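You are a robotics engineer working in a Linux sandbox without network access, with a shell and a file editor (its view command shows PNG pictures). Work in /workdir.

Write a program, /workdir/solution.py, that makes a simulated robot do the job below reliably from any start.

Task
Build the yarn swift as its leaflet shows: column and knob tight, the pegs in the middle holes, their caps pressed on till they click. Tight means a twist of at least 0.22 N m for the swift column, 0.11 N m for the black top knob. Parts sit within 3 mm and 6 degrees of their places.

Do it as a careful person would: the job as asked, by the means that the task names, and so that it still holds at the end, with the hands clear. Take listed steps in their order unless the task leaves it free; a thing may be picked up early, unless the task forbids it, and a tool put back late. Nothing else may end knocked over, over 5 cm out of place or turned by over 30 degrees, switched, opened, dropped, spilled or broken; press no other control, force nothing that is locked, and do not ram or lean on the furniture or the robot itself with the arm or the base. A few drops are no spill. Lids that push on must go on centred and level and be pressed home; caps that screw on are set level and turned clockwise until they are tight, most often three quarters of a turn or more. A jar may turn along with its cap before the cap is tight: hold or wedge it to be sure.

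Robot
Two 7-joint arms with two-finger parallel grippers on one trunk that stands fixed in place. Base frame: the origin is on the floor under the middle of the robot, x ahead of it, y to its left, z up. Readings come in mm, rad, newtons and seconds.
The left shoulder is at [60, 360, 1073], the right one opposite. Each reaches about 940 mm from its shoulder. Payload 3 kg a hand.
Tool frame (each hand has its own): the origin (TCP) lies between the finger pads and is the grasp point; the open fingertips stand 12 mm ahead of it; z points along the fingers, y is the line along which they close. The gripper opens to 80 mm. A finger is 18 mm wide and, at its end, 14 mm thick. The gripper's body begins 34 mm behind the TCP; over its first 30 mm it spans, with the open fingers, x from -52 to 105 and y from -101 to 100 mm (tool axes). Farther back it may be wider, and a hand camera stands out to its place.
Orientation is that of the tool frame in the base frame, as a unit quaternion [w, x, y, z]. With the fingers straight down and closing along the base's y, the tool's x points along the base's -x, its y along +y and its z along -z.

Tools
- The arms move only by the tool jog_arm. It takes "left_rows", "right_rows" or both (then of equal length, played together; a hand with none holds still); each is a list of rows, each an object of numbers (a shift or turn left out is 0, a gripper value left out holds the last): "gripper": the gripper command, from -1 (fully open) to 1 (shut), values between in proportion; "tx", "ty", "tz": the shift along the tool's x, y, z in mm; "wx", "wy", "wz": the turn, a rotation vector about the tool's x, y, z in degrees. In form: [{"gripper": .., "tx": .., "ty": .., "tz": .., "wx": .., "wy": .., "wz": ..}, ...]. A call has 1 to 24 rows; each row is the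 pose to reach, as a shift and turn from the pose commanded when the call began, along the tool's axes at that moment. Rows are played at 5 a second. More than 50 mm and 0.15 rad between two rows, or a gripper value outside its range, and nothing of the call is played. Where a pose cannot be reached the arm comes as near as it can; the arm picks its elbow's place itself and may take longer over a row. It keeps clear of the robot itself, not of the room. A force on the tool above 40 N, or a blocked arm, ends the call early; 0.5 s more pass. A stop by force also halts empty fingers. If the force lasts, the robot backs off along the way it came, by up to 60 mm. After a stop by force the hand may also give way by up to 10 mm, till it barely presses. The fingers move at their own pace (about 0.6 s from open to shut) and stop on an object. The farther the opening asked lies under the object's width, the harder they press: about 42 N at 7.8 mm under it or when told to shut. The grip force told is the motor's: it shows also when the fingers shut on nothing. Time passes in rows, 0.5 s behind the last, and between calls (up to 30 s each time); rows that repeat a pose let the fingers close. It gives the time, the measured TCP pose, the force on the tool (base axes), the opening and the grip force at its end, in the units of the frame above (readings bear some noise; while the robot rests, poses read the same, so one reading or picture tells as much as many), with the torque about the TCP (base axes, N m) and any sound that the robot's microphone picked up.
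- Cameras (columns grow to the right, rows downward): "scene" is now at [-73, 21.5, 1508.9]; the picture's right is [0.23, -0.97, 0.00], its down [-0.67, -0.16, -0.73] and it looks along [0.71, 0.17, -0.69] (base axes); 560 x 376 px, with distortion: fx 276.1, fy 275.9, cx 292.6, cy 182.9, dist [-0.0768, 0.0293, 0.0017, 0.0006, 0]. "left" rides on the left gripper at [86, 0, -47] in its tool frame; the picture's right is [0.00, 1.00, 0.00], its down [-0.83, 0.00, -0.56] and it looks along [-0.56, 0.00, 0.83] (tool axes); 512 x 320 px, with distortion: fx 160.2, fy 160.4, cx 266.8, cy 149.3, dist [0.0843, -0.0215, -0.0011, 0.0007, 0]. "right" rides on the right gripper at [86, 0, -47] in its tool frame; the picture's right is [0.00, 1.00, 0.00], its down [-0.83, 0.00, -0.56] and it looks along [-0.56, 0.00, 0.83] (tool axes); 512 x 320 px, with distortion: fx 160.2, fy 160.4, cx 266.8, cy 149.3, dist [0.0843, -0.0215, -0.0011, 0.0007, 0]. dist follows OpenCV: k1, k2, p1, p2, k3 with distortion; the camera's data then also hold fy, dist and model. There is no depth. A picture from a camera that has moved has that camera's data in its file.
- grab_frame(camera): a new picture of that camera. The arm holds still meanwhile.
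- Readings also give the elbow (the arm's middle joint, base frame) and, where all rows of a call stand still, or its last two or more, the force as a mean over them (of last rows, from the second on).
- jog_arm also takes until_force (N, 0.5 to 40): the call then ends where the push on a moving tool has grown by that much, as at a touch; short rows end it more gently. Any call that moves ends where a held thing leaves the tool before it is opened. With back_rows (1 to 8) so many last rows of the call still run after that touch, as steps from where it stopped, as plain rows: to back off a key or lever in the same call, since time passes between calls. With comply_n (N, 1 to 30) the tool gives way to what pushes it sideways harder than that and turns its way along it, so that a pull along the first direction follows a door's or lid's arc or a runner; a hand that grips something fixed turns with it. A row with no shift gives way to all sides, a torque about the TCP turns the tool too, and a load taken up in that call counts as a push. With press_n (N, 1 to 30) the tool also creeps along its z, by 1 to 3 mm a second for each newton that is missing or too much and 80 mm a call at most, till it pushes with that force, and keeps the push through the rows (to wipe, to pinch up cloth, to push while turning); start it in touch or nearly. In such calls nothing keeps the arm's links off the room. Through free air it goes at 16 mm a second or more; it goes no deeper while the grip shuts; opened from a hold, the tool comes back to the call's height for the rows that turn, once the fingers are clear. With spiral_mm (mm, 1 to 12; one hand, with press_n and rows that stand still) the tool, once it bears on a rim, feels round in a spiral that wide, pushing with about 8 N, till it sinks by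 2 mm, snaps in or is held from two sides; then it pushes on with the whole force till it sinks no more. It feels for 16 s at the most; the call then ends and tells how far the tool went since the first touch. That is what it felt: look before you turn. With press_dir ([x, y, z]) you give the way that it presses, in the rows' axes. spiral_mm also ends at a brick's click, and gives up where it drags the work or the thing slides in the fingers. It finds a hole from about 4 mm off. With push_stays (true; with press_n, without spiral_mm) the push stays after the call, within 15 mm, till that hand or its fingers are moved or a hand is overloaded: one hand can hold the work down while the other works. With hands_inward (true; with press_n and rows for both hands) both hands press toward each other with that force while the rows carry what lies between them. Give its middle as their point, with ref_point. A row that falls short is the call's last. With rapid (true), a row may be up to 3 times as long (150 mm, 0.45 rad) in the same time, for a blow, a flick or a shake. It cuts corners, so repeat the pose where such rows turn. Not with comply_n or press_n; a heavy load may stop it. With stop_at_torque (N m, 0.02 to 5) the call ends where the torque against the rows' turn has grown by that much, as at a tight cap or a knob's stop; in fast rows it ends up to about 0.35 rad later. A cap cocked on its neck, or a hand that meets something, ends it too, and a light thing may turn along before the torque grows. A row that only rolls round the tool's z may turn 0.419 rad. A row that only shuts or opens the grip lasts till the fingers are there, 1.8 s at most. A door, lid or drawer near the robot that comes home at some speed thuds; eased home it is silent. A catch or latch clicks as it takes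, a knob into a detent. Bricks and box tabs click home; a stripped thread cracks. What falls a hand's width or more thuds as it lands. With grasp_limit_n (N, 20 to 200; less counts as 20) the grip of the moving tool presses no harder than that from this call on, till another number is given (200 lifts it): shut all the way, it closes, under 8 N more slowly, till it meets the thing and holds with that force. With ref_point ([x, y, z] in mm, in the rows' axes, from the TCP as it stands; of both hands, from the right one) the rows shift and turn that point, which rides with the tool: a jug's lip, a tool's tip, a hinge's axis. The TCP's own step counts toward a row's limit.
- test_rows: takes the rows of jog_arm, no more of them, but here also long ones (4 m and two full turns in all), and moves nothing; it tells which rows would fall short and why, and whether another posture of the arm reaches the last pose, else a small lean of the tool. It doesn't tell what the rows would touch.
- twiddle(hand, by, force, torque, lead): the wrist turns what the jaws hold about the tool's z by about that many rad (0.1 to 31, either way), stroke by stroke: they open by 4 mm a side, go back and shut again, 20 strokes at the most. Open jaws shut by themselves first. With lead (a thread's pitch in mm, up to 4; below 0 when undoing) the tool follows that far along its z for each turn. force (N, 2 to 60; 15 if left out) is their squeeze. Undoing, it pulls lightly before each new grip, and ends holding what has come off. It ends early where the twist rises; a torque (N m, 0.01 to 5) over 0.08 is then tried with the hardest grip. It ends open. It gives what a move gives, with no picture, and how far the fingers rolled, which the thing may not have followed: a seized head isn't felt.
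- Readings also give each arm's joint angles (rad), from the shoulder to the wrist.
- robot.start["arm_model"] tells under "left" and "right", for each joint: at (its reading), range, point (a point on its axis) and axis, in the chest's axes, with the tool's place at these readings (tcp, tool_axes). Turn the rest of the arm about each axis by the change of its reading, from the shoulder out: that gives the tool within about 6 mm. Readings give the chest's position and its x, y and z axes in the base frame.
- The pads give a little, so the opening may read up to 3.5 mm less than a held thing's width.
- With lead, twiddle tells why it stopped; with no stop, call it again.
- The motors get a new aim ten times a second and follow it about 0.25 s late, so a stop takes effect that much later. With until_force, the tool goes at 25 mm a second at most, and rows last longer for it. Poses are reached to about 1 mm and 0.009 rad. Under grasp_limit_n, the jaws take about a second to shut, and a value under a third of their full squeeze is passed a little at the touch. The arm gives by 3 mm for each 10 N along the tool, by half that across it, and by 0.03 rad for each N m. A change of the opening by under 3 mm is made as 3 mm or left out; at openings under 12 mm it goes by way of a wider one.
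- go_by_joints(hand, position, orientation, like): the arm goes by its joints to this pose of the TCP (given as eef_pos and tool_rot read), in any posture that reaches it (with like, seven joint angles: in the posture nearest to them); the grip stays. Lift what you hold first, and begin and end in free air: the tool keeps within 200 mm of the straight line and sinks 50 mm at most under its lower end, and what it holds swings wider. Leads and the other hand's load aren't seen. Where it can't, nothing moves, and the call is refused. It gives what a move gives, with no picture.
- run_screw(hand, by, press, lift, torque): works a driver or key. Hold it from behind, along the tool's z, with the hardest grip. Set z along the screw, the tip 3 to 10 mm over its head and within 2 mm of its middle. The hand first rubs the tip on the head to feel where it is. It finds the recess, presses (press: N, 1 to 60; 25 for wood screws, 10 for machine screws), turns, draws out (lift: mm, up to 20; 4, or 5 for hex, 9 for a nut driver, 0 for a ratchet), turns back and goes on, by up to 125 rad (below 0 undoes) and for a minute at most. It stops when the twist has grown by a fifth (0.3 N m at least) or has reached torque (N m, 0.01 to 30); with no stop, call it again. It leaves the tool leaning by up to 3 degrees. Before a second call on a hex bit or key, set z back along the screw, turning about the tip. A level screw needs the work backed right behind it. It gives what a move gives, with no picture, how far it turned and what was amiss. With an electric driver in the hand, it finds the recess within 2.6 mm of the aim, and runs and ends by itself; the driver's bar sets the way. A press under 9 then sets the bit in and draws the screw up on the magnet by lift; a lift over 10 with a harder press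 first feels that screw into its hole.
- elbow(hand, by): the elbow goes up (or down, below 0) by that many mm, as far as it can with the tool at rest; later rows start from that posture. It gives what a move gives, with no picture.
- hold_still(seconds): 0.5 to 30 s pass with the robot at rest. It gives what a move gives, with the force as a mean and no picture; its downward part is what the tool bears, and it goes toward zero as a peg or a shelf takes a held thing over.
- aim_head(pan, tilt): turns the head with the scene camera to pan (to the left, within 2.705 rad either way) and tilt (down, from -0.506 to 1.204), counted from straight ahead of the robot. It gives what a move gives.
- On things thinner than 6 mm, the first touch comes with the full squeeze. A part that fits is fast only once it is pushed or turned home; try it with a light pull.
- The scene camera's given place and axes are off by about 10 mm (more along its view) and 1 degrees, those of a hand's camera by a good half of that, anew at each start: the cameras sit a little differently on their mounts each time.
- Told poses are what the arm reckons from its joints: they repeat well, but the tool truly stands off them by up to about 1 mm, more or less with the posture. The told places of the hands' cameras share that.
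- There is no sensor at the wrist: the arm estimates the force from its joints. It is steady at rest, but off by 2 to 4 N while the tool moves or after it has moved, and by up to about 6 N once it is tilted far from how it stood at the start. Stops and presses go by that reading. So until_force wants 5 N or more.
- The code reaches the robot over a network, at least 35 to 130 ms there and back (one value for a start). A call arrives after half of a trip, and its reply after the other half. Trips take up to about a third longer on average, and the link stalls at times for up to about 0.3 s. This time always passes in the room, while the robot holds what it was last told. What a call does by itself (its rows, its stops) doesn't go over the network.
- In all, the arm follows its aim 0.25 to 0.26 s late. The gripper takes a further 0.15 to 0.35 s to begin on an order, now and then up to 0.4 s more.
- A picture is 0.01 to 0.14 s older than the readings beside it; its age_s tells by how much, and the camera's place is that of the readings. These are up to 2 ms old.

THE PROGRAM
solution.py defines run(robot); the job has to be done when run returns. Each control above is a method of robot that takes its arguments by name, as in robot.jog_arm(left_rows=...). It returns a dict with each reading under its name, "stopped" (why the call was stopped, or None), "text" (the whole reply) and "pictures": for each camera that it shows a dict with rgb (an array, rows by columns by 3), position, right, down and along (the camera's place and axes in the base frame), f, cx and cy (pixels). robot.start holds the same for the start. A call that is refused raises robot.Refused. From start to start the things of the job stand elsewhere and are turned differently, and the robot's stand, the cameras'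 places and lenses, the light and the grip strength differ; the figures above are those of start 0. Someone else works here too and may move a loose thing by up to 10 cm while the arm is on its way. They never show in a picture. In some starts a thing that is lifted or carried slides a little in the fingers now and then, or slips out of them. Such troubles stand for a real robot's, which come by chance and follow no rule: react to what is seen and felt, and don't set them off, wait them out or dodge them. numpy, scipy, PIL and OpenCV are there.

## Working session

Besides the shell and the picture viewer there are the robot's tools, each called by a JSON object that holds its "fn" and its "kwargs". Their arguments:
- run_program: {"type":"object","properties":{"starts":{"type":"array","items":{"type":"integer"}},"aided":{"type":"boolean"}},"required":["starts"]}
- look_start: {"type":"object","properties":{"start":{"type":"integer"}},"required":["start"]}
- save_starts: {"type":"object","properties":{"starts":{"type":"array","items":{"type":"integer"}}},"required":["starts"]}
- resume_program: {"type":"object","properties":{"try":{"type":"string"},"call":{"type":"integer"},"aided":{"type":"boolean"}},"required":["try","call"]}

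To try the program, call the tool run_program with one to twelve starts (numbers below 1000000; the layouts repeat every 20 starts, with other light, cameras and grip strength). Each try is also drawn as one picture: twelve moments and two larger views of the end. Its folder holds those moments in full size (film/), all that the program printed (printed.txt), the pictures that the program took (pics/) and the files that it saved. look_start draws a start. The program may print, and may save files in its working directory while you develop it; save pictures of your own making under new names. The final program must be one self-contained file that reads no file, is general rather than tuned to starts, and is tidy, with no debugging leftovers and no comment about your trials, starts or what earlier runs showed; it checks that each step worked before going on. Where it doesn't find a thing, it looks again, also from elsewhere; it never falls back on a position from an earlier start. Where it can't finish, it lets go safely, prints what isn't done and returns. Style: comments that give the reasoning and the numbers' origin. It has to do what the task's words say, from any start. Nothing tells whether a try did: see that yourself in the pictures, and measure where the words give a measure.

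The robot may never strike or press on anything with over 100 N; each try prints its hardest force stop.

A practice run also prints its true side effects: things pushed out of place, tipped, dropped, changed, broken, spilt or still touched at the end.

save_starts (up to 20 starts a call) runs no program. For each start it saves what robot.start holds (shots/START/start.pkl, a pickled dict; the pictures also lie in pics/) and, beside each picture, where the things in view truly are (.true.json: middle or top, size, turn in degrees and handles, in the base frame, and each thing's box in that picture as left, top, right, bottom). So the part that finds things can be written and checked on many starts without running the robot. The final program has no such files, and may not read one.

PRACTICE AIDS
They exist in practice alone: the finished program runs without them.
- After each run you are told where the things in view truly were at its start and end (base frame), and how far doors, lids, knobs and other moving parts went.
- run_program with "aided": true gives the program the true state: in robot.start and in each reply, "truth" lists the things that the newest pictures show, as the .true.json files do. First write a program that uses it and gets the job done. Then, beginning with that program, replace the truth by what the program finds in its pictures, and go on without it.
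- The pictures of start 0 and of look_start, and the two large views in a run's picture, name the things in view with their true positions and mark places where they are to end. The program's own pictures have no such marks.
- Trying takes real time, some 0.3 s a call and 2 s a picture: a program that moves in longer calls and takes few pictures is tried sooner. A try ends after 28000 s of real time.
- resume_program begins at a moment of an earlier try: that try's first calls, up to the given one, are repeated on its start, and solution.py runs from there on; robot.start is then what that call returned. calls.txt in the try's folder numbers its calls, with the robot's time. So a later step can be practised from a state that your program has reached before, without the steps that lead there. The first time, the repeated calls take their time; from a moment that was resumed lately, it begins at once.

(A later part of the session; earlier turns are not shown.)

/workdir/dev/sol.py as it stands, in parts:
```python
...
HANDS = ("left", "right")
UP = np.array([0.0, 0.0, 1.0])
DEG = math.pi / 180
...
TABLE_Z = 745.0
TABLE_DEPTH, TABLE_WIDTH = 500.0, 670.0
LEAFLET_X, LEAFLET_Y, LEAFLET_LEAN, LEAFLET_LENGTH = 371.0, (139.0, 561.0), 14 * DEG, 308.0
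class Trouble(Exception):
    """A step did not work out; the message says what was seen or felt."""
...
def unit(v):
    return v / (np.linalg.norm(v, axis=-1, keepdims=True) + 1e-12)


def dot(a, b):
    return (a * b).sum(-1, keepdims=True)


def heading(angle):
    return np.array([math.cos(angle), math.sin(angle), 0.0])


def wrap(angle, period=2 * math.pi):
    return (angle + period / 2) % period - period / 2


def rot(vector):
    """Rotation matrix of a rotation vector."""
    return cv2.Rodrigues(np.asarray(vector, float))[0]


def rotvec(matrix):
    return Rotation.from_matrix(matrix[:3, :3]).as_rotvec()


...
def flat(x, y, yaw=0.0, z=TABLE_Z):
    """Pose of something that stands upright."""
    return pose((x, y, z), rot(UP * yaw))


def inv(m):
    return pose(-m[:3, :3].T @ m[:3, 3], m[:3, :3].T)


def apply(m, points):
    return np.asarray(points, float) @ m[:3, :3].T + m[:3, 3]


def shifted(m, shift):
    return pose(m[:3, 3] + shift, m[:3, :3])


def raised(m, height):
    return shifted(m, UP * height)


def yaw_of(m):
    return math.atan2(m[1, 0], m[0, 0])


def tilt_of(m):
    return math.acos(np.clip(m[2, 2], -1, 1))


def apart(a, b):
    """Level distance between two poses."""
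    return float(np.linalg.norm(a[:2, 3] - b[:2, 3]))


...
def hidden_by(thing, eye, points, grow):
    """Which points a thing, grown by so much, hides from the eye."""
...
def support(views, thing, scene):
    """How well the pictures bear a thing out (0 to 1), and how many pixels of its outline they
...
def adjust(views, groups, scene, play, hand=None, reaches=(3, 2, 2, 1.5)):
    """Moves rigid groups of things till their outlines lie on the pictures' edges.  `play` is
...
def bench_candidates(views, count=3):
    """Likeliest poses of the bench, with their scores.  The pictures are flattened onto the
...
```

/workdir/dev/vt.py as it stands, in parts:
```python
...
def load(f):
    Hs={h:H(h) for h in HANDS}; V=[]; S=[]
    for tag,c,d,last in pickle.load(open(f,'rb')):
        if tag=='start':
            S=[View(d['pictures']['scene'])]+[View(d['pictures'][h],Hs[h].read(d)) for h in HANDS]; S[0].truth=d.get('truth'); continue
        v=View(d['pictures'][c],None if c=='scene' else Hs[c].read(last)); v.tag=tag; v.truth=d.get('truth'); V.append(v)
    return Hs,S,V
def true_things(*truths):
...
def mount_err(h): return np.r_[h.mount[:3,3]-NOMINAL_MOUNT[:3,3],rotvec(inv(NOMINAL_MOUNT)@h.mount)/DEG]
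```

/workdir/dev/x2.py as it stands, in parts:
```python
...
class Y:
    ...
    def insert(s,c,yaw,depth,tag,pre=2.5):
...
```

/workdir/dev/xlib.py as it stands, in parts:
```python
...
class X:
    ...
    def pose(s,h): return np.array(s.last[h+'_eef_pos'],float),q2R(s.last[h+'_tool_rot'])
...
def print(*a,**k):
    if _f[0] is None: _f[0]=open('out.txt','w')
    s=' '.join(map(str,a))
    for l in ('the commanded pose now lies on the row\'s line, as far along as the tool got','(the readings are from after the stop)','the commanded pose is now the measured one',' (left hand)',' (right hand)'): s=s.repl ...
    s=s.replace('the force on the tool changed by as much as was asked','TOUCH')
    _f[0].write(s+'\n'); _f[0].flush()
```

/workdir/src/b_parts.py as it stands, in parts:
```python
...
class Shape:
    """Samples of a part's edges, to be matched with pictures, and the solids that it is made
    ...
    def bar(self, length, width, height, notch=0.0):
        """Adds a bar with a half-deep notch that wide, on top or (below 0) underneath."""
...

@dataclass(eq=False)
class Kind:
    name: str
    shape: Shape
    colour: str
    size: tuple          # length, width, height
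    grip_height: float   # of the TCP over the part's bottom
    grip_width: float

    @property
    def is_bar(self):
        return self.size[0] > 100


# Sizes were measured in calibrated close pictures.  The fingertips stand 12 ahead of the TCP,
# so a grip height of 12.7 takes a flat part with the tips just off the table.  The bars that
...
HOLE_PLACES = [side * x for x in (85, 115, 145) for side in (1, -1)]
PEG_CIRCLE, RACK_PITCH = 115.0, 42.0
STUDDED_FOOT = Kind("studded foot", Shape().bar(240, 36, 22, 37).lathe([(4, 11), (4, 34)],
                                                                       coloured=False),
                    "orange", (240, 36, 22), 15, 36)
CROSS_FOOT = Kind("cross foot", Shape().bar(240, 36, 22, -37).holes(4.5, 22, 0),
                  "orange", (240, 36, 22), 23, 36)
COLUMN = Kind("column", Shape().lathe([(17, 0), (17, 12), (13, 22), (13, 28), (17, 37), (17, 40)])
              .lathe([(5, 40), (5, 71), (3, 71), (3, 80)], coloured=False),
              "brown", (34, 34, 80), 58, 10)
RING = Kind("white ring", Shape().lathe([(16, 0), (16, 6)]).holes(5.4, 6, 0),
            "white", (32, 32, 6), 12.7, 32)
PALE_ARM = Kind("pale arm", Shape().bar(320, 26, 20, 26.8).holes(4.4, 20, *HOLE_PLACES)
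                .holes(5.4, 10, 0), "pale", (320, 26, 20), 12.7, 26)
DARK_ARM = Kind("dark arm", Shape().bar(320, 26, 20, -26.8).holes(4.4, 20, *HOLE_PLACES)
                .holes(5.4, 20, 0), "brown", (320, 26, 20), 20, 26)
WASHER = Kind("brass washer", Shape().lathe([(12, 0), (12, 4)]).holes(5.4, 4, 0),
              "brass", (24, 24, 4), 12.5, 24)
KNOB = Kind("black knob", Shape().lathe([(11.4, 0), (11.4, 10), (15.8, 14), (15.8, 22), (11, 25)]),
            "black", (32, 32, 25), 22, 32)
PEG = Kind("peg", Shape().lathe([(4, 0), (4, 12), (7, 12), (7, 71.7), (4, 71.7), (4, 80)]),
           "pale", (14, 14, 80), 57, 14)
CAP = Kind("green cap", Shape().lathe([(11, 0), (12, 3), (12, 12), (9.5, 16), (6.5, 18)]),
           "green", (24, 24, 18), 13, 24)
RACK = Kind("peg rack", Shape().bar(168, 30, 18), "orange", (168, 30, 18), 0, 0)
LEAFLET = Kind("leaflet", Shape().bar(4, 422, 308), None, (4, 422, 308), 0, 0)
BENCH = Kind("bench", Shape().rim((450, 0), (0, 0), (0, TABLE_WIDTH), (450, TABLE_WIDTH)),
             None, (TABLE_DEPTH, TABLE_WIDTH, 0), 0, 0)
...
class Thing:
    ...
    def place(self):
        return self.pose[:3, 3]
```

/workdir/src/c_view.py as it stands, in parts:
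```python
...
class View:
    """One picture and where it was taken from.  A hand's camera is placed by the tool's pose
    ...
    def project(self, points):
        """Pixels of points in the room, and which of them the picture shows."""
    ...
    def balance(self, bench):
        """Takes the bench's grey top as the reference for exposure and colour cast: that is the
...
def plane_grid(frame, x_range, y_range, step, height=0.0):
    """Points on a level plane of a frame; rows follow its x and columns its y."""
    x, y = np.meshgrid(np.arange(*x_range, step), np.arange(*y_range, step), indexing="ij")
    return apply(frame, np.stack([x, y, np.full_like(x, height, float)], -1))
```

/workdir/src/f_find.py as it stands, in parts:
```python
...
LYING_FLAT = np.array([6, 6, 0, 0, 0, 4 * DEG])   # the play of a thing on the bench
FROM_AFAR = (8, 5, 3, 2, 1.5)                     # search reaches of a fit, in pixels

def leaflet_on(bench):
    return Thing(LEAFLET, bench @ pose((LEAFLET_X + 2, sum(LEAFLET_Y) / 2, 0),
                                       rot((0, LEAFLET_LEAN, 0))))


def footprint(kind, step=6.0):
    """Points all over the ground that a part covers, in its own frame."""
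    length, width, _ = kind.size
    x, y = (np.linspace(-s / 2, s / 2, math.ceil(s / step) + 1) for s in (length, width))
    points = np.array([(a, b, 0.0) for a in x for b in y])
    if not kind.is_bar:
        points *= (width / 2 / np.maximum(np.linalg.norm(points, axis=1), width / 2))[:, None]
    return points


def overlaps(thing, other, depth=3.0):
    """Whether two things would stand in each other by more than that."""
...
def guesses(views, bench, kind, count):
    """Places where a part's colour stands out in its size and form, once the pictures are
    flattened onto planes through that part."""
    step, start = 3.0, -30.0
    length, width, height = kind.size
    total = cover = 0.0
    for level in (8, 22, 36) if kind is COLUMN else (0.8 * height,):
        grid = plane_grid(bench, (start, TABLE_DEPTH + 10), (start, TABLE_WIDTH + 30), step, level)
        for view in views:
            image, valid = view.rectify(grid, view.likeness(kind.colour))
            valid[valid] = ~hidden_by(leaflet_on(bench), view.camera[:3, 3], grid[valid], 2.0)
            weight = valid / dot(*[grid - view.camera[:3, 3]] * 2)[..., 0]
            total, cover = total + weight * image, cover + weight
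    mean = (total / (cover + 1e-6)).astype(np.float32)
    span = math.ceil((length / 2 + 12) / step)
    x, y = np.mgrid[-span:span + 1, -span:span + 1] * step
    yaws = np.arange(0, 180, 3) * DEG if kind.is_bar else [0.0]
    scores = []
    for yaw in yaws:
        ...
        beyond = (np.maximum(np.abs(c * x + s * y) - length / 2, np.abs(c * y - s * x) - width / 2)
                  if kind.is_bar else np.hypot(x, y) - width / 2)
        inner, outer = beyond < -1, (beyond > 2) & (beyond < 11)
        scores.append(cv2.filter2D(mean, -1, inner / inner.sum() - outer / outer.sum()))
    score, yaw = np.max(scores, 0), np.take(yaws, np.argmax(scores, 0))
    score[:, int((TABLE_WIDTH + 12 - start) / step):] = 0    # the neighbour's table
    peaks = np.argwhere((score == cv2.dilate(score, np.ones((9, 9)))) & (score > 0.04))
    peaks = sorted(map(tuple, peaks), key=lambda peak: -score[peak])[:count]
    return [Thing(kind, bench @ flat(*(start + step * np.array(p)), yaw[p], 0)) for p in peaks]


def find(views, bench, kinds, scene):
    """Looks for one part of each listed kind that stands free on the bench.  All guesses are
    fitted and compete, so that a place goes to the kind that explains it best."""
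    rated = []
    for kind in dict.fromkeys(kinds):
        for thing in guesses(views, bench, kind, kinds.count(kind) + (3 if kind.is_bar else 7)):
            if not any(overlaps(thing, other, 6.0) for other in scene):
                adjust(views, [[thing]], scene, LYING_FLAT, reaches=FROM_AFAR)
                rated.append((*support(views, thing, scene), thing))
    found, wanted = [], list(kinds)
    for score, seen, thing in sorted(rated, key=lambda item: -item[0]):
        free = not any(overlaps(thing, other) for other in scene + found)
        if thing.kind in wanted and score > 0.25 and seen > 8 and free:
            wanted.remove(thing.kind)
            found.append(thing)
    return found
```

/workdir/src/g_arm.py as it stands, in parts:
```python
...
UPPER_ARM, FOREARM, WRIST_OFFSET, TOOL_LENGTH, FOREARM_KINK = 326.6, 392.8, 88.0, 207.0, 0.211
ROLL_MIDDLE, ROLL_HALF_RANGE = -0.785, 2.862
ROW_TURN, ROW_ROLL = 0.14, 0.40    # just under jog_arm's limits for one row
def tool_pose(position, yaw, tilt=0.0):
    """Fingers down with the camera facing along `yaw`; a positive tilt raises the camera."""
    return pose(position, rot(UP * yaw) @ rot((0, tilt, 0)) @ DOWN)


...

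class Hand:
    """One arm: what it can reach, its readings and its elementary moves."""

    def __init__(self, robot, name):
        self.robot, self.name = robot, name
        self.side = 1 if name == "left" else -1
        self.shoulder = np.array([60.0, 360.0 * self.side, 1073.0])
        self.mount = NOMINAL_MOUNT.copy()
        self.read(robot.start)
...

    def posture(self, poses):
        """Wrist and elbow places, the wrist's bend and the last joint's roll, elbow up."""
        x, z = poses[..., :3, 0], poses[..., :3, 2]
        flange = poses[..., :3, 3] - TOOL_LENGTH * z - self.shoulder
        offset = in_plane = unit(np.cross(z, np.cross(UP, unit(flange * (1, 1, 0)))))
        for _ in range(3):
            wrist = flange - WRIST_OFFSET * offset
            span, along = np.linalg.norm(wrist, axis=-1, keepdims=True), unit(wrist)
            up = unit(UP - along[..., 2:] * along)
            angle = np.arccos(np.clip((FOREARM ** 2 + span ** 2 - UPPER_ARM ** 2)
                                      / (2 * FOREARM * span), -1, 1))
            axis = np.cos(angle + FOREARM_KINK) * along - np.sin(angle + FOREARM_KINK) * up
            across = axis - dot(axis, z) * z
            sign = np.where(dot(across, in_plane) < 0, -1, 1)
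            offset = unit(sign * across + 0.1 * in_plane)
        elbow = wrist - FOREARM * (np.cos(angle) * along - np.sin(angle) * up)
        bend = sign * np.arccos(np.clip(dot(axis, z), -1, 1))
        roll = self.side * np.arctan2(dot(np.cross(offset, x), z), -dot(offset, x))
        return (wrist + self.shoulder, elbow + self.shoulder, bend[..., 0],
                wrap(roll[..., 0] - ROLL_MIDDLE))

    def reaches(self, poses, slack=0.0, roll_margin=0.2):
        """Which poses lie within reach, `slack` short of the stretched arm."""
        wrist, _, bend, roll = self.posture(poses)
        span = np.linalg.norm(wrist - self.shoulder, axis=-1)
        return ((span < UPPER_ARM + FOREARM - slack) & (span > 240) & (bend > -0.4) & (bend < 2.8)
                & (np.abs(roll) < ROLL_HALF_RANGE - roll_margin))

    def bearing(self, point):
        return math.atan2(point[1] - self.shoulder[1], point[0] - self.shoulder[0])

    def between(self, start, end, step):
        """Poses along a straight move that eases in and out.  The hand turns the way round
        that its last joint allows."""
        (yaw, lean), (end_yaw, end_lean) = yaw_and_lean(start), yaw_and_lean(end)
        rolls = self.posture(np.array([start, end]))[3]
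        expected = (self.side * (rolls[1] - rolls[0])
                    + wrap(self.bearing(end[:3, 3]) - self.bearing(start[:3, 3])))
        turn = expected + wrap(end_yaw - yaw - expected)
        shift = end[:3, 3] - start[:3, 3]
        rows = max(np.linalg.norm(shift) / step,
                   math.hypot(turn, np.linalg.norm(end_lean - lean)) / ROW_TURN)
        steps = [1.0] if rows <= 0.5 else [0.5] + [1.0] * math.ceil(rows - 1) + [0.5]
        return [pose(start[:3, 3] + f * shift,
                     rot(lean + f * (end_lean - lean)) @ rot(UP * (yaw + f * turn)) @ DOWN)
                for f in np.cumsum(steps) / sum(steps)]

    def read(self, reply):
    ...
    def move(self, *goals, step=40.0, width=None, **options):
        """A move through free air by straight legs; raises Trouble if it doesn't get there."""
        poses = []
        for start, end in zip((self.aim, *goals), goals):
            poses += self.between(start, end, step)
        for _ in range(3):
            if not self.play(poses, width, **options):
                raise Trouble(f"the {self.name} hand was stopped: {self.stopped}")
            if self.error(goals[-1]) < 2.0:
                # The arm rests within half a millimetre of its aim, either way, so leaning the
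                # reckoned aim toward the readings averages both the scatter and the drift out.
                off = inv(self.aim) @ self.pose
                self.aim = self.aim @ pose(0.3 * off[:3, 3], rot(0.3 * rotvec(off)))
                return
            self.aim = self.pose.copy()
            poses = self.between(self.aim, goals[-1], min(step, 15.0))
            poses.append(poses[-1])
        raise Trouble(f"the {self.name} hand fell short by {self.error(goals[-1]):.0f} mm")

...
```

View /workdir/view/a.png

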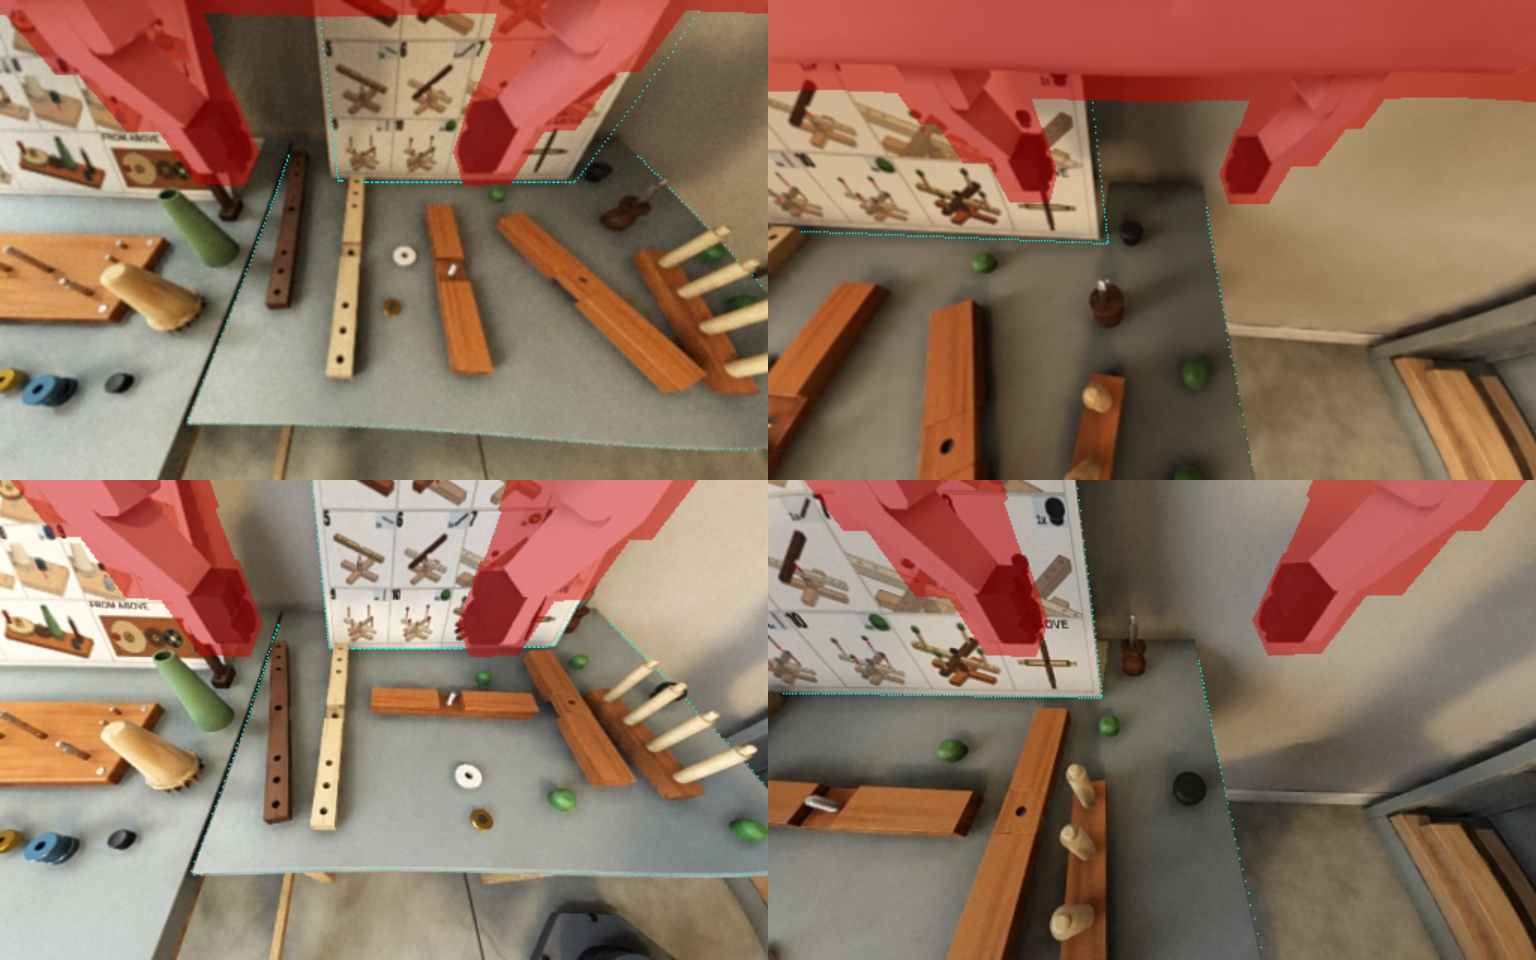

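```bash
cd /workdir
python - <<'E'
p='/workdir/src/g_arm.py'; s=open(p).read()
a=s.index("    def posture"); b=s.index("    def bearing")
s=s[:a]+'''    def posture(self, poses):
        """Wrist and elbow places, the wrist's axis, its bend and the last joint's roll, with
        the elbow up."""
        x, z = poses[..., :3, 0], poses[..., :3, 2]
        flange = poses[..., :3, 3] - TOOL_LENGTH * z - self.shoulder
        offset = in_plane = unit(np.cross(z, np.cross(UP, unit(flange * (1, 1, 0)))))
        for _ in range(3):
            wrist = flange - WRIST_OFFSET * offset
            span, along = np.linalg.norm(wrist, axis=-1, keepdims=True), unit(wrist)
            up = unit(UP - along[..., 2:] * along)
            angle = np.arccos(np.clip((FOREARM ** 2 + span ** 2 - UPPER_ARM ** 2)
                                      / (2 * FOREARM * span), -1, 1))
            axis = np.cos(angle + FOREARM_KINK) * along - np.sin(angle + FOREARM_KINK) * up
            across = axis - dot(axis, z) * z
            sign = np.where(dot(across, in_plane) < 0, -1, 1)
            offset = unit(sign * across + 0.1 * in_plane)
        elbow = wrist - FOREARM * (np.cos(angle) * along - np.sin(angle) * up)
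        bend = sign * np.arccos(np.clip(dot(axis, z), -1, 1))
        roll = self.side * np.arctan2(dot(np.cross(offset, x), z), -dot(offset, x))
        return Posture(wrist + self.shoulder, elbow + self.shoulder, np.cross(offset, z),
                       UPPER_ARM + FOREARM - span[..., 0], bend[..., 0],
                       wrap(roll[..., 0] - ROLL_MIDDLE))

    def reaches(self, poses, slack=0.0):
        return self.posture(poses).possible(slack)

'''+s[b:]
s=s.replace("rolls = self.posture(np.array([start, end]))[3]","rolls = self.posture(np.array([start, end])).roll")
s=s.replace('''class Hand:''','''@dataclass
class Posture:
    wrist: np.ndarray
    elbow: np.ndarray
    wrist_axis: np.ndarray
    slack: np.ndarray    # how far the arm is from being stretched
    bend: np.ndarray
    roll: np.ndarray     # from the middle of the last joint's range

    def possible(self, slack):
        return ((self.slack > slack) & (self.slack < 480) & (self.bend > -0.4) & (self.bend < 2.8)
                & (np.abs(self.roll) < ROLL_HALF_RANGE - 0.2))


class Hand:''')
open(p,'w').write(s)
E
cat > src/h_room.py <<'E'


# ---------------------------------------------------------------------------- keeping clear

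def box_points(xs, ys, zs):
    return np.array(list(itertools.product(xs, ys, zs)), float)


# Points on the gripper in the tool's frame: palm, its far corners, the plug on one side, and
# the camera with its bracket on the other.  The wrist and forearm are taken as balls.
BODY_POINTS = np.vstack([box_points((-21, -7, 7, 21), np.linspace(-101, 101, 17), (-34,)),
                         box_points((-24, 24), np.linspace(-101, 101, 13), (-70, -105)),
                         box_points((-30, 30), (60, 93), (-145,)),
                         box_points((-53, -38), (-16, 0, 16), (-45, -77)),
                         box_points((36, 52), (-12, 0, 12), (-55,)),
                         box_points((66, 80, 95, 110), (-15, 0, 15), (-31, -68))])
FINGER_GAP, BODY_GAP, BALL = 3.0, 8.0, 56.0
CELL, MAP_X, MAP_Y = 2.5, (-250.0, 600.0), (-350.0, 950.0)


def finger_points(opening):
    half = opening / 2
    one = np.vstack([box_points((-9, -3, 3, 9), (half, half + 7, half + 14), (12,)),
                     box_points((-10, 0, 10), (half, half + 16), (0, -8)),
                     box_points((-11, 0, 11), (half + 22,), (-16,)),
                     box_points((-11, 0, 11), (half + 27,), (-26,))])
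    return np.vstack([one, one * (1, -1, 1)])


class Bench:
    """The bench with what stands fixed round it, as height maps for fingers, body and balls:
    each obstacle is widened by the gap to be kept, plus the doubt about the bench's place."""

    def __init__(self, frame, leaflet, doubt):
        self.frame, self.leaflet = frame, leaflet
        grid = plane_grid(np.eye(4), MAP_X, MAP_Y, CELL)
        x, y = grid[..., 0], grid[..., 1]
        sheet = inv(frame) @ leaflet.pose
        back, aside, _ = np.moveaxis(apply(inv(flat(*sheet[:2, 3], yaw_of(sheet), 0)), grid), -1, 0)
        slope = 1 / math.tan(max(tilt_of(sheet) - DEG, DEG))
        self.maps = []
        for gap, above in ((FINGER_GAP + doubt, 0), (BODY_GAP + doubt, 0), (BALL + doubt, BALL)):
            height = np.zeros(x.shape, np.float32)
            # The next table holds another kit, up to 115 high, and its own leaflet.
            height[y > TABLE_WIDTH + 24 - gap] = 120
            height[(y > TABLE_WIDTH + 62 - gap) & (x > 300 - gap)] = 330
            before = (np.abs(aside) < LEAFLET.size[1] / 2 + gap) & (back + 2 + gap > 0)
            height[before] = np.minimum((back[before] + 2 + gap) * slope, 310)
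            height[x > TABLE_DEPTH + 5 - gap] = 2000    # the wall
            self.maps.append(height + above)


class Room:
    """The bench with some things on it.  Nothing is taken to overhang, so whatever is clear at
    a pose is also clear all the way up from it."""

    def __init__(self, bench, things):
        self.bench, self.into = bench, inv(bench.frame)
        self.maps = [height.copy() for height in bench.maps]
        pieces = []
        for thing in things:
            for low, high, is_round in thing.kind.shape.solids:
                corners = apply(self.into @ thing.pose, box_points(*zip(low, high)))
                upright = is_round and tilt_of(thing.pose) < 0.2
                outline = corners.mean(0, keepdims=True) if upright else corners
                pieces.append((corners[:, 2].max(), outline[:, :2], upright * (high[0] - low[0]) / 2))
        # A ball's underside is followed in three steps.
        layers = (((FINGER_GAP, 0),), ((BODY_GAP, 0),), ((BALL, 33), (45, 47), (30, BALL)))
        for height, steps in zip(self.maps, layers):
            drawn = np.zeros_like(height)
            for top, outline, radius in sorted(((top + up, outline, radius + gap)
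                                                for top, outline, radius in pieces
                                                for gap, up in steps), key=lambda p: p[0]):
                cells = ((outline - (MAP_X[0], MAP_Y[0]))[:, ::-1] / CELL * 16).astype(np.int32)
                if len(cells) == 1:
                    cv2.circle(drawn, cells[0].tolist(), int(radius / CELL * 16), top, -1, shift=4)
                else:
                    hull = cv2.convexHull(cells)
                    cv2.fillConvexPoly(drawn, hull, top, shift=4)
                    cv2.polylines(drawn, [hull], True, top, round(2 * radius / CELL), shift=4)
            np.maximum(height, drawn, out=height)

    def headroom(self, points, layer):
        """Least height of each row of points (in the bench's frame) over what is under them."""
        height = self.maps[layer]
        i = np.clip(((points[..., 0] - MAP_X[0]) / CELL + 0.5).astype(int), 0, len(height) - 1)
        j = np.clip(((points[..., 1] - MAP_Y[0]) / CELL + 0.5).astype(int), 0, len(height[0]) - 1)
        return (points[..., 2] - height[i, j]).min(-1)

    def riding(self, poses, points, layer):
        """The same for points that ride on each of some poses."""
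        m = self.into @ poses
        return self.headroom(points @ m[:, :3, :3].transpose(0, 2, 1) + m[:, None, :3, 3], layer)

    def clear(self, hand, poses, opening, slack=3.0, above=0.0, load=None):
        """Which tool poses a hand can take with that much room left under it and under the
        points of its load."""
        arm = hand.posture(poses)
        good = arm.possible(slack)
        # The wrist's housing and the forearm's bridge stand out to the arm's left.
        back = unit(arm.elbow - arm.wrist)
        balls = [arm.wrist + a * arm.wrist_axis + b * back
                 for a, b in ((-10, 0), (30, 0), (75, 0), (60, 80), (60, 160), (0, 260))]
        balls += [poses[:, :3, 3] - z * poses[:, :3, 2] for z in (160, 210, 260)]
        good &= self.headroom(apply(self.into, np.stack(balls, 1)), 2) > above
        for points, layer, least in ((finger_points(opening), 0, above),
                                     (BODY_POINTS, 1, above + 5), (load, 1, above)):
            if points is not None:
                good[good] = self.riding(poses[good], points, layer) > least
        return good

    def route(self, hand, goal, opening, load=None):
        """Corners of a way for the hand: up, across as low as is clear, and down.  If the
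        leaflet or the arm's reach forbids that, the way bends toward the front of the bench."""
        start = hand.aim
        lowest = max(min(start[2, 3], goal[2, 3]), TABLE_Z + 50)
        front = -self.bench.frame[:3, 0]
        for back, level in itertools.product((0, 50, 100, 160, 240), lowest + np.arange(0, 330, 22)):
            ends = [drawn_in(hand, raised(m, max(level - m[2, 3], 0))) for m in (start, goal)]
            bends = [shifted(m, back * front) for m in ends] if back else []
            for corners in ([ends[0], *bends, ends[1]], [ends[0], *bends[:1], ends[1]],
                            [ends[0], *bends[1:], ends[1]])[:3 if back else 1]:
                way = [m for a, b in zip(corners, corners[1:]) for m in hand.between(a, b, 12, 0.07)]
                if self.clear(hand, np.array(corners[:1] + way), opening, 2.0, 18.0, load).all():
                    return corners + [goal]
        raise Trouble(f"no clear way for the {hand.name} hand")


def drawn_in(hand, m, slack=5.0):
    """The pose, pulled toward the shoulder as far as it takes to reach it."""
    for _ in range(3):
        short = max(slack - hand.posture(m).slack, 0)
        m = shifted(m, -1.05 * short * heading(hand.bearing(m[:3, 3])))
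    return m
E
python - <<'E'
p='/workdir/src/g_arm.py'; s=open(p).read()
s=s.replace("def between(self, start, end, step):","def between(self, start, end, step, step_turn=ROW_TURN):").replace("np.linalg.norm(end_lean - lean)) / ROW_TURN)","np.linalg.norm(end_lean - lean)) / step_turn)")
s=s.replace('''            poses += self.between(start, end, step)
''','''            # The arm lags behind its aim; a row's rest at each corner keeps it from cutting across.
            if not np.allclose(start, end, atol=1e-3) or not poses:
                poses += poses[-1:] + self.between(start, end, step)
''')
open(p,'w').write(s)
E
cat > src/j_survey.py <<'E'


# ---------------------------------------------------------------------------- the survey

BARS = [CROSS_FOOT, STUDDED_FOOT, PALE_ARM, DARK_ARM]
SMALL_PARTS = [COLUMN, KNOB, RING, WASHER, CAP, CAP, CAP, CAP]
# Where each hand looks from, in the bench's frame: x, y, height and the camera's heading.
OVERVIEWS = {"left": ((90, 540, 230, 0), (110, 300, 230, 0), (260, 440, 180, 0)),
             "right": ((90, 230, 230, 0), (130, 20, 200, 0), (310, 60, 160, 10 * DEG))}
MORE_VIEWS = [(x, y, 150, yaw * DEG) for yaw in (0, 80, -80) for x in (270, 120)
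              for y in (70, 330, 590)]
UNSEEN = Kind("anything", Shape().bar(TABLE_DEPTH, TABLE_WIDTH, 95), None,
              (TABLE_DEPTH, TABLE_WIDTH, 95), 0, 0)


def parking(hand):
    """Beside the body, clear of the bench, of the other arm and of the head's view."""
    return tool_pose((360, 470 * hand.side, 1040), 0)


class Survey:
    """Finds the bench, calibrates the hands' cameras and finds every part."""

    def __init__(self, robot):
        self.robot = robot
        self.hands = [Hand(robot, name) for name in HANDS]
        self.bench, self.things, self.busy = None, [], None

    def scene(self):
        return [self.bench.leaflet, *self.things]

    def room(self, *left_out):
        return Room(self.bench, [t for t in self.things if t not in left_out])

    def unseen_room(self):
        """The room as it must be taken while any part may stand anywhere."""
        middle = self.bench.frame @ pose((TABLE_DEPTH / 2, TABLE_WIDTH / 2, 0))
        return Room(self.bench, self.things + [Thing(UNSEEN, middle)])

    def look(self, hand):
        return hand.look().balance(self.bench.frame)

    def go(self, hand, goal, room, width=None, load=None, step=45.0):
        """Takes a hand to a pose, once the other one has made way."""
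        if self.busy not in (None, hand):
            self.park(room)
        self.busy = hand
        corners = room.route(hand, goal, max(hand.opening, width or 0), load)
        hand.move(*corners, step=step, width=width)

    def park(self, room):
        if self.busy is not None:
            self.go(self.busy, parking(self.busy), room)
            self.busy = None

    def look_from(self, hand, x, y, height, yaw):
        """A picture from as near to this place as the hand can get; None if it can't."""
        room = self.unseen_room()
        goal = tool_pose(apply(self.bench.frame, (x, y, height)), yaw + yaw_of(self.bench.frame))
        goal = drawn_in(hand, goal, 25.0)
        for back, up in itertools.product((0, 30, 60, 100), (0, 30)):
            m = shifted(goal, up * UP - back * self.bench.frame[:3, 0])
            if room.clear(hand, m[None], 80, above=18.0)[0]:
                self.go(hand, m, room, 80)
                return [self.look(hand)]
        return []

    def find_bench(self):
        views = [View(self.robot.start["pictures"]["scene"])]
        for hand in self.hands:
            views.append(View(self.robot.start["pictures"][hand.name], hand))
            hand.move(parking(hand), step=45.0)
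        views[0] = View(self.robot.grab_frame(camera="scene")["pictures"]["scene"])
        score, frame = bench_candidates(views)[0]
        # Until the cameras are calibrated, the bench may be 30 mm off and the leaflet upright.
        self.bench = Bench(frame, leaflet_on(frame, 3 * DEG), 30.0)
        return score

    def calibrate(self, hand):
        """Fits the camera's mount.  As the wrist turns, a wrong mount makes the bars seem to
        move, and at a wrong height they seem too long or too short."""
        views = [v for place in OVERVIEWS[hand.name] for v in self.look_from(hand, *place)]
        frame, bars = self.bench.frame, []
        for kind in BARS:
            bars += [guess for guess in guesses(views, self.bench, kind, 3)
                     if not any(overlaps(guess, other) for other in bars)][:1]
        groups, scene = [[bar] for bar in bars], self.scene()
        adjust(views, groups, scene, 2 * LYING_FLAT, reaches=(8, 5))
        x, y = (170, 420) if hand.name == "left" else (170, 240)
        bearing = hand.bearing(apply(frame, (x, y, 0))) - yaw_of(frame)
        for turn in (90, 0, -90, -180):
            views += self.look_from(hand, x, y, 130, bearing + hand.side * turn * DEG)
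        adjust(views, groups, scene, 2 * LYING_FLAT, hand, (20, 14, 10, 7, 5, 3))
        return views

    def fit_bench(self, views):
        top, leaflet = Thing(BENCH, self.bench.frame), leaflet_on(self.bench.frame, 11 * DEG)
        scene = [leaflet, *self.things]
        adjust(views, [[top, leaflet]], scene, np.array([20, 20, 0, 0, 0, 3 * DEG]),
               reaches=(12, 8, 5, 3))
        adjust(views, [[leaflet]], scene, np.array([5, 8, 0, 0, 5 * DEG, DEG]),
               reaches=(12, 8, 5, 3, 2))
        adjust(views, [[top]], scene, LYING_FLAT)
        self.bench = Bench(top.pose, leaflet, 3.0)

    def find_parts(self, views):
        """Adds the parts that are still missing; returns the kinds that weren't found."""
        def missing(kinds):
            kinds = list(kinds)
            for thing in self.things:
                if thing.kind in kinds:
                    kinds.remove(thing.kind)
            return kinds

        self.things += find(views, self.bench, missing(BARS), self.scene())
        if missing([RACK]):
            self.things += find_rack(views, self.bench, self.scene())
        self.things += find(views, self.bench, missing(SMALL_PARTS), self.scene())
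        return missing([*BARS, RACK, *SMALL_PARTS])

    def survey(self):
        self.find_bench()
        views = []
        for hand in self.hands:
            views += self.calibrate(hand)
            self.fit_bench(views)
        missing = self.find_parts(views)
        for hand in self.hands:
            own = [view for view in views if view.hand is hand]
            groups = [[t] for t in self.things if t.kind is not RACK]
            adjust(own, groups, self.scene(), LYING_FLAT / 3, hand)
        return views, missing
E
python - <<'E'
p='/workdir/src/f_find.py'; s=open(p).read()
a=s.index("def leaflet_on"); b=s.index("def footprint")
s=s[:a]+'''def leaflet_on(frame, lean):
    return Thing(LEAFLET, frame @ pose((LEAFLET_X + 1, sum(LEAFLET_Y) / 2, 0), rot((0, lean, 0))))


'''+s[b:]
s=s.replace("plane_grid(bench, (start, TABLE_DEPTH + 10), (start, TABLE_WIDTH + 30), step, level)","plane_grid(bench.frame, (start, TABLE_DEPTH + 10), (start, TABLE_WIDTH + 30), step,\n                          level)")
s=s.replace("hidden_by(leaflet_on(bench),","hidden_by(bench.leaflet,")
s=s.replace("Thing(kind, bench @ flat(*(start + step * np.array(p)), yaw[p], 0)) for p in peaks]","Thing(kind, bench.frame @ flat(*(start + step * np.array(peak)), yaw[peak], 0))\n            for peak in peaks]")
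s=s.replace("for level in (8, 22, 36) if kind is COLUMN else (0.8 * height,):","for level in {COLUMN: (8, 22, 36), PEG: (35, 55, 75)}.get(kind, [0.8 * height]):")
s=s.replace('''                adjust(views, [[thing]], scene, LYING_FLAT, reaches=FROM_AFAR)
                rated.append((*support(views, thing, scene), thing))''','''                near = nearest_views(views, thing)
                adjust(near, [[thing]], scene, LYING_FLAT, reaches=FROM_AFAR)
                rated.append((*support(near, thing, scene), thing))''')
s=s.replace('''def find(views''','''def nearest_views(views, thing, count=5):
    shown = [view for view in views if view.project(thing.place[None])[1][0]]
    return sorted(shown, key=lambda view: math.dist(view.camera[:3, 3], thing.place))[:count]


def find(views''')
s+='''

def find_rack(views, bench, scene):
    """The rack with its four pegs, or nothing.  The pegs hide much of it, so it is found by
    them: any two neighbours in the row leave three ways to place it."""
    tips = guesses(views, bench, PEG, 14)
    rated = []
    for a, b in itertools.combinations(tips, 2):
        step = b.place - a.place
        if abs(np.linalg.norm(step) - RACK_PITCH) < 7:
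            for middle in (a.place + k * step for k in (-0.5, 0.5, 1.5)):
                rack = Thing(RACK, flat(*middle[:2], math.atan2(step[1], step[0])))
                pegs = [Thing(PEG, rack.pose @ pose((x, 0, 6))) for x in RACK_HOLES]
                votes = sum(min(apart(peg.pose, tip.pose) for tip in tips) < 9 for peg in pegs)
                if (not any(overlaps(rack, other) for other in scene)
                        and all(apart(rack.pose, group[0].pose) > 9 for _, group in rated)):
                    rated.append((votes, [rack, *pegs]))
    best, best_score = [], 0.25
    for _, group in sorted(rated, key=lambda item: -item[0])[:4]:
        near = nearest_views(views, group[0], 7)
        adjust(near, [group], scene + group, LYING_FLAT, reaches=FROM_AFAR)
        score = min(support(near, thing, scene + group)[0] for thing in group[1:])
        if score > best_score:
            best, best_score = group, score
    return best
'''
open(p,'w').write(s)
p='/workdir/src/b_parts.py'; s=open(p).read()
s=s.replace("PEG_CIRCLE, RACK_PITCH = 115.0, 42.0","PEG_CIRCLE, RACK_PITCH = 115.0, 42.0\nRACK_HOLES = RACK_PITCH * np.array([-1.5, -0.5, 0.5, 1.5])")
open(p,'w').write(s)
E
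cat > dev/rec.py <<'E'
# recording wrapper around the robot (dev only)
import pickle,time,builtins
class Rec:
    def __init__(s,robot):
        s._r=robot; s.start=robot.start; s.last=robot.start; s.log=[('start','scene',dict(robot.start),None)]; s.Refused=robot.Refused; s.n=0; s.truth={}
    def __getattr__(s,n):
        def f(**k):
            d=getattr(s._r,n)(**k); s.n+=1
            if n=='grab_frame': s.log.append((s.n,k['camera'],dict(d),{a:b for a,b in s.last.items() if a!='pictures'})); s.truth=d.get('truth')
            else: s.last=d
            return d
        return f
    def save(s): pickle.dump(s.log,open('log.pkl','wb'))
E
cat > solution.py <<'E'
import sys,os,time,pickle,traceback
sys.path.insert(0,'/workdir/dev')
from vt import *
from rec import Rec
from xlib import print
def run(robot):
    r=Rec(robot); S=Survey(r); t0=time.time()
    try:
        V,missing=S.survey()
        B=S.bench; print('bench',B.frame[:2,3],yaw_of(B.frame)/DEG,(inv(B.frame)@B.leaflet.pose)[:2,3],rotvec(inv(B.frame)@B.leaflet.pose)/DEG,len(V),'missing',[k.name for k in missing])
        print(*[mount_err(h) for h in S.hands])
        T=true_things(*[d.get('truth') for _,_,d,_ in r.log[::-1]])
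        print(*['%s %.1f'%(t.kind.name[:3],min([apart(t.pose,u.pose) for u in T if u.kind is t.kind] or [-1])) for t in S.things])
        pickle.dump((B.frame,B.leaflet.pose,{h.name:h.mount for h in S.hands},[(t.kind.name,t.pose) for t in S.things]),open('res.pkl','wb'))
        S.park(S.room())
    except Exception: print(traceback.format_exc())
    r.save(); print('end',time.time()-t0,r.last['time_s'])
E
cd dev; bash build.sh; cat > t_room.py <<'E'
from vt import *
class FR:
    start=pickle.load(open('/workdir/shots/8/start.pkl','rb'))
F=flat(345,-27,-45*DEG); S=Survey(FR); S.bench=Bench(F,leaflet_on(F,3*DEG),30.)
t0=time.time(); R=S.unseen_room(); print(time.time()-t0)
h=S.hands[1]; g=tool_pose((700,-200,900),0); a=h.posture(g); print(a)
h.aim=parking(h)
for h in S.hands:
  h.aim=parking(h)
  for x,y,z,yaw in OVERVIEWS[h.name]:
    goal=drawn_in(h,tool_pose(apply(F,(x,y,z)),yaw+yaw_of(F)),25); t0=time.time()
    if R.clear(h,goal[None],80,above=18)[0]: print([apply(inv(F),m[:3,3]).round() for m in R.route(h,goal,80)],time.time()-t0); h.aim=goal
    else: print('no',x,y)
E
python t_room.py
```

```text
0.002095460891723633
Posture(wrist=array([ 614.63, -221.34, 1107.  ]), elbow=array([ 284.59, -303.85, 1303.37]), wrist_axis=array([-0.24,  0.97,  0.  ]), slack=np.float64(146.69296705669308), bend=array(0.84), roll=np.float64(1.0299786631268644))
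[array([-341.,  362.,  295.]), array([ 90., 540., 230.]), array([ 90., 540., 230.])] 0.008666515350341797
[array([ 90., 540., 230.]), array([110., 300., 230.]), array([110., 300., 230.])] 0.006766080856323242
[array([110., 300., 230.]), array([221., 420., 180.]), array([221., 420., 180.])] 0.005896091461181641
[array([ 324., -303.,  295.]), array([ 90., 230., 230.]), array([ 90., 230., 230.])] 0.010067224502563477
[array([ 90., 230., 230.]), array([130.,  20., 200.]), array([130.,  20., 200.])] 0.006145477294921875
no 310 60
```

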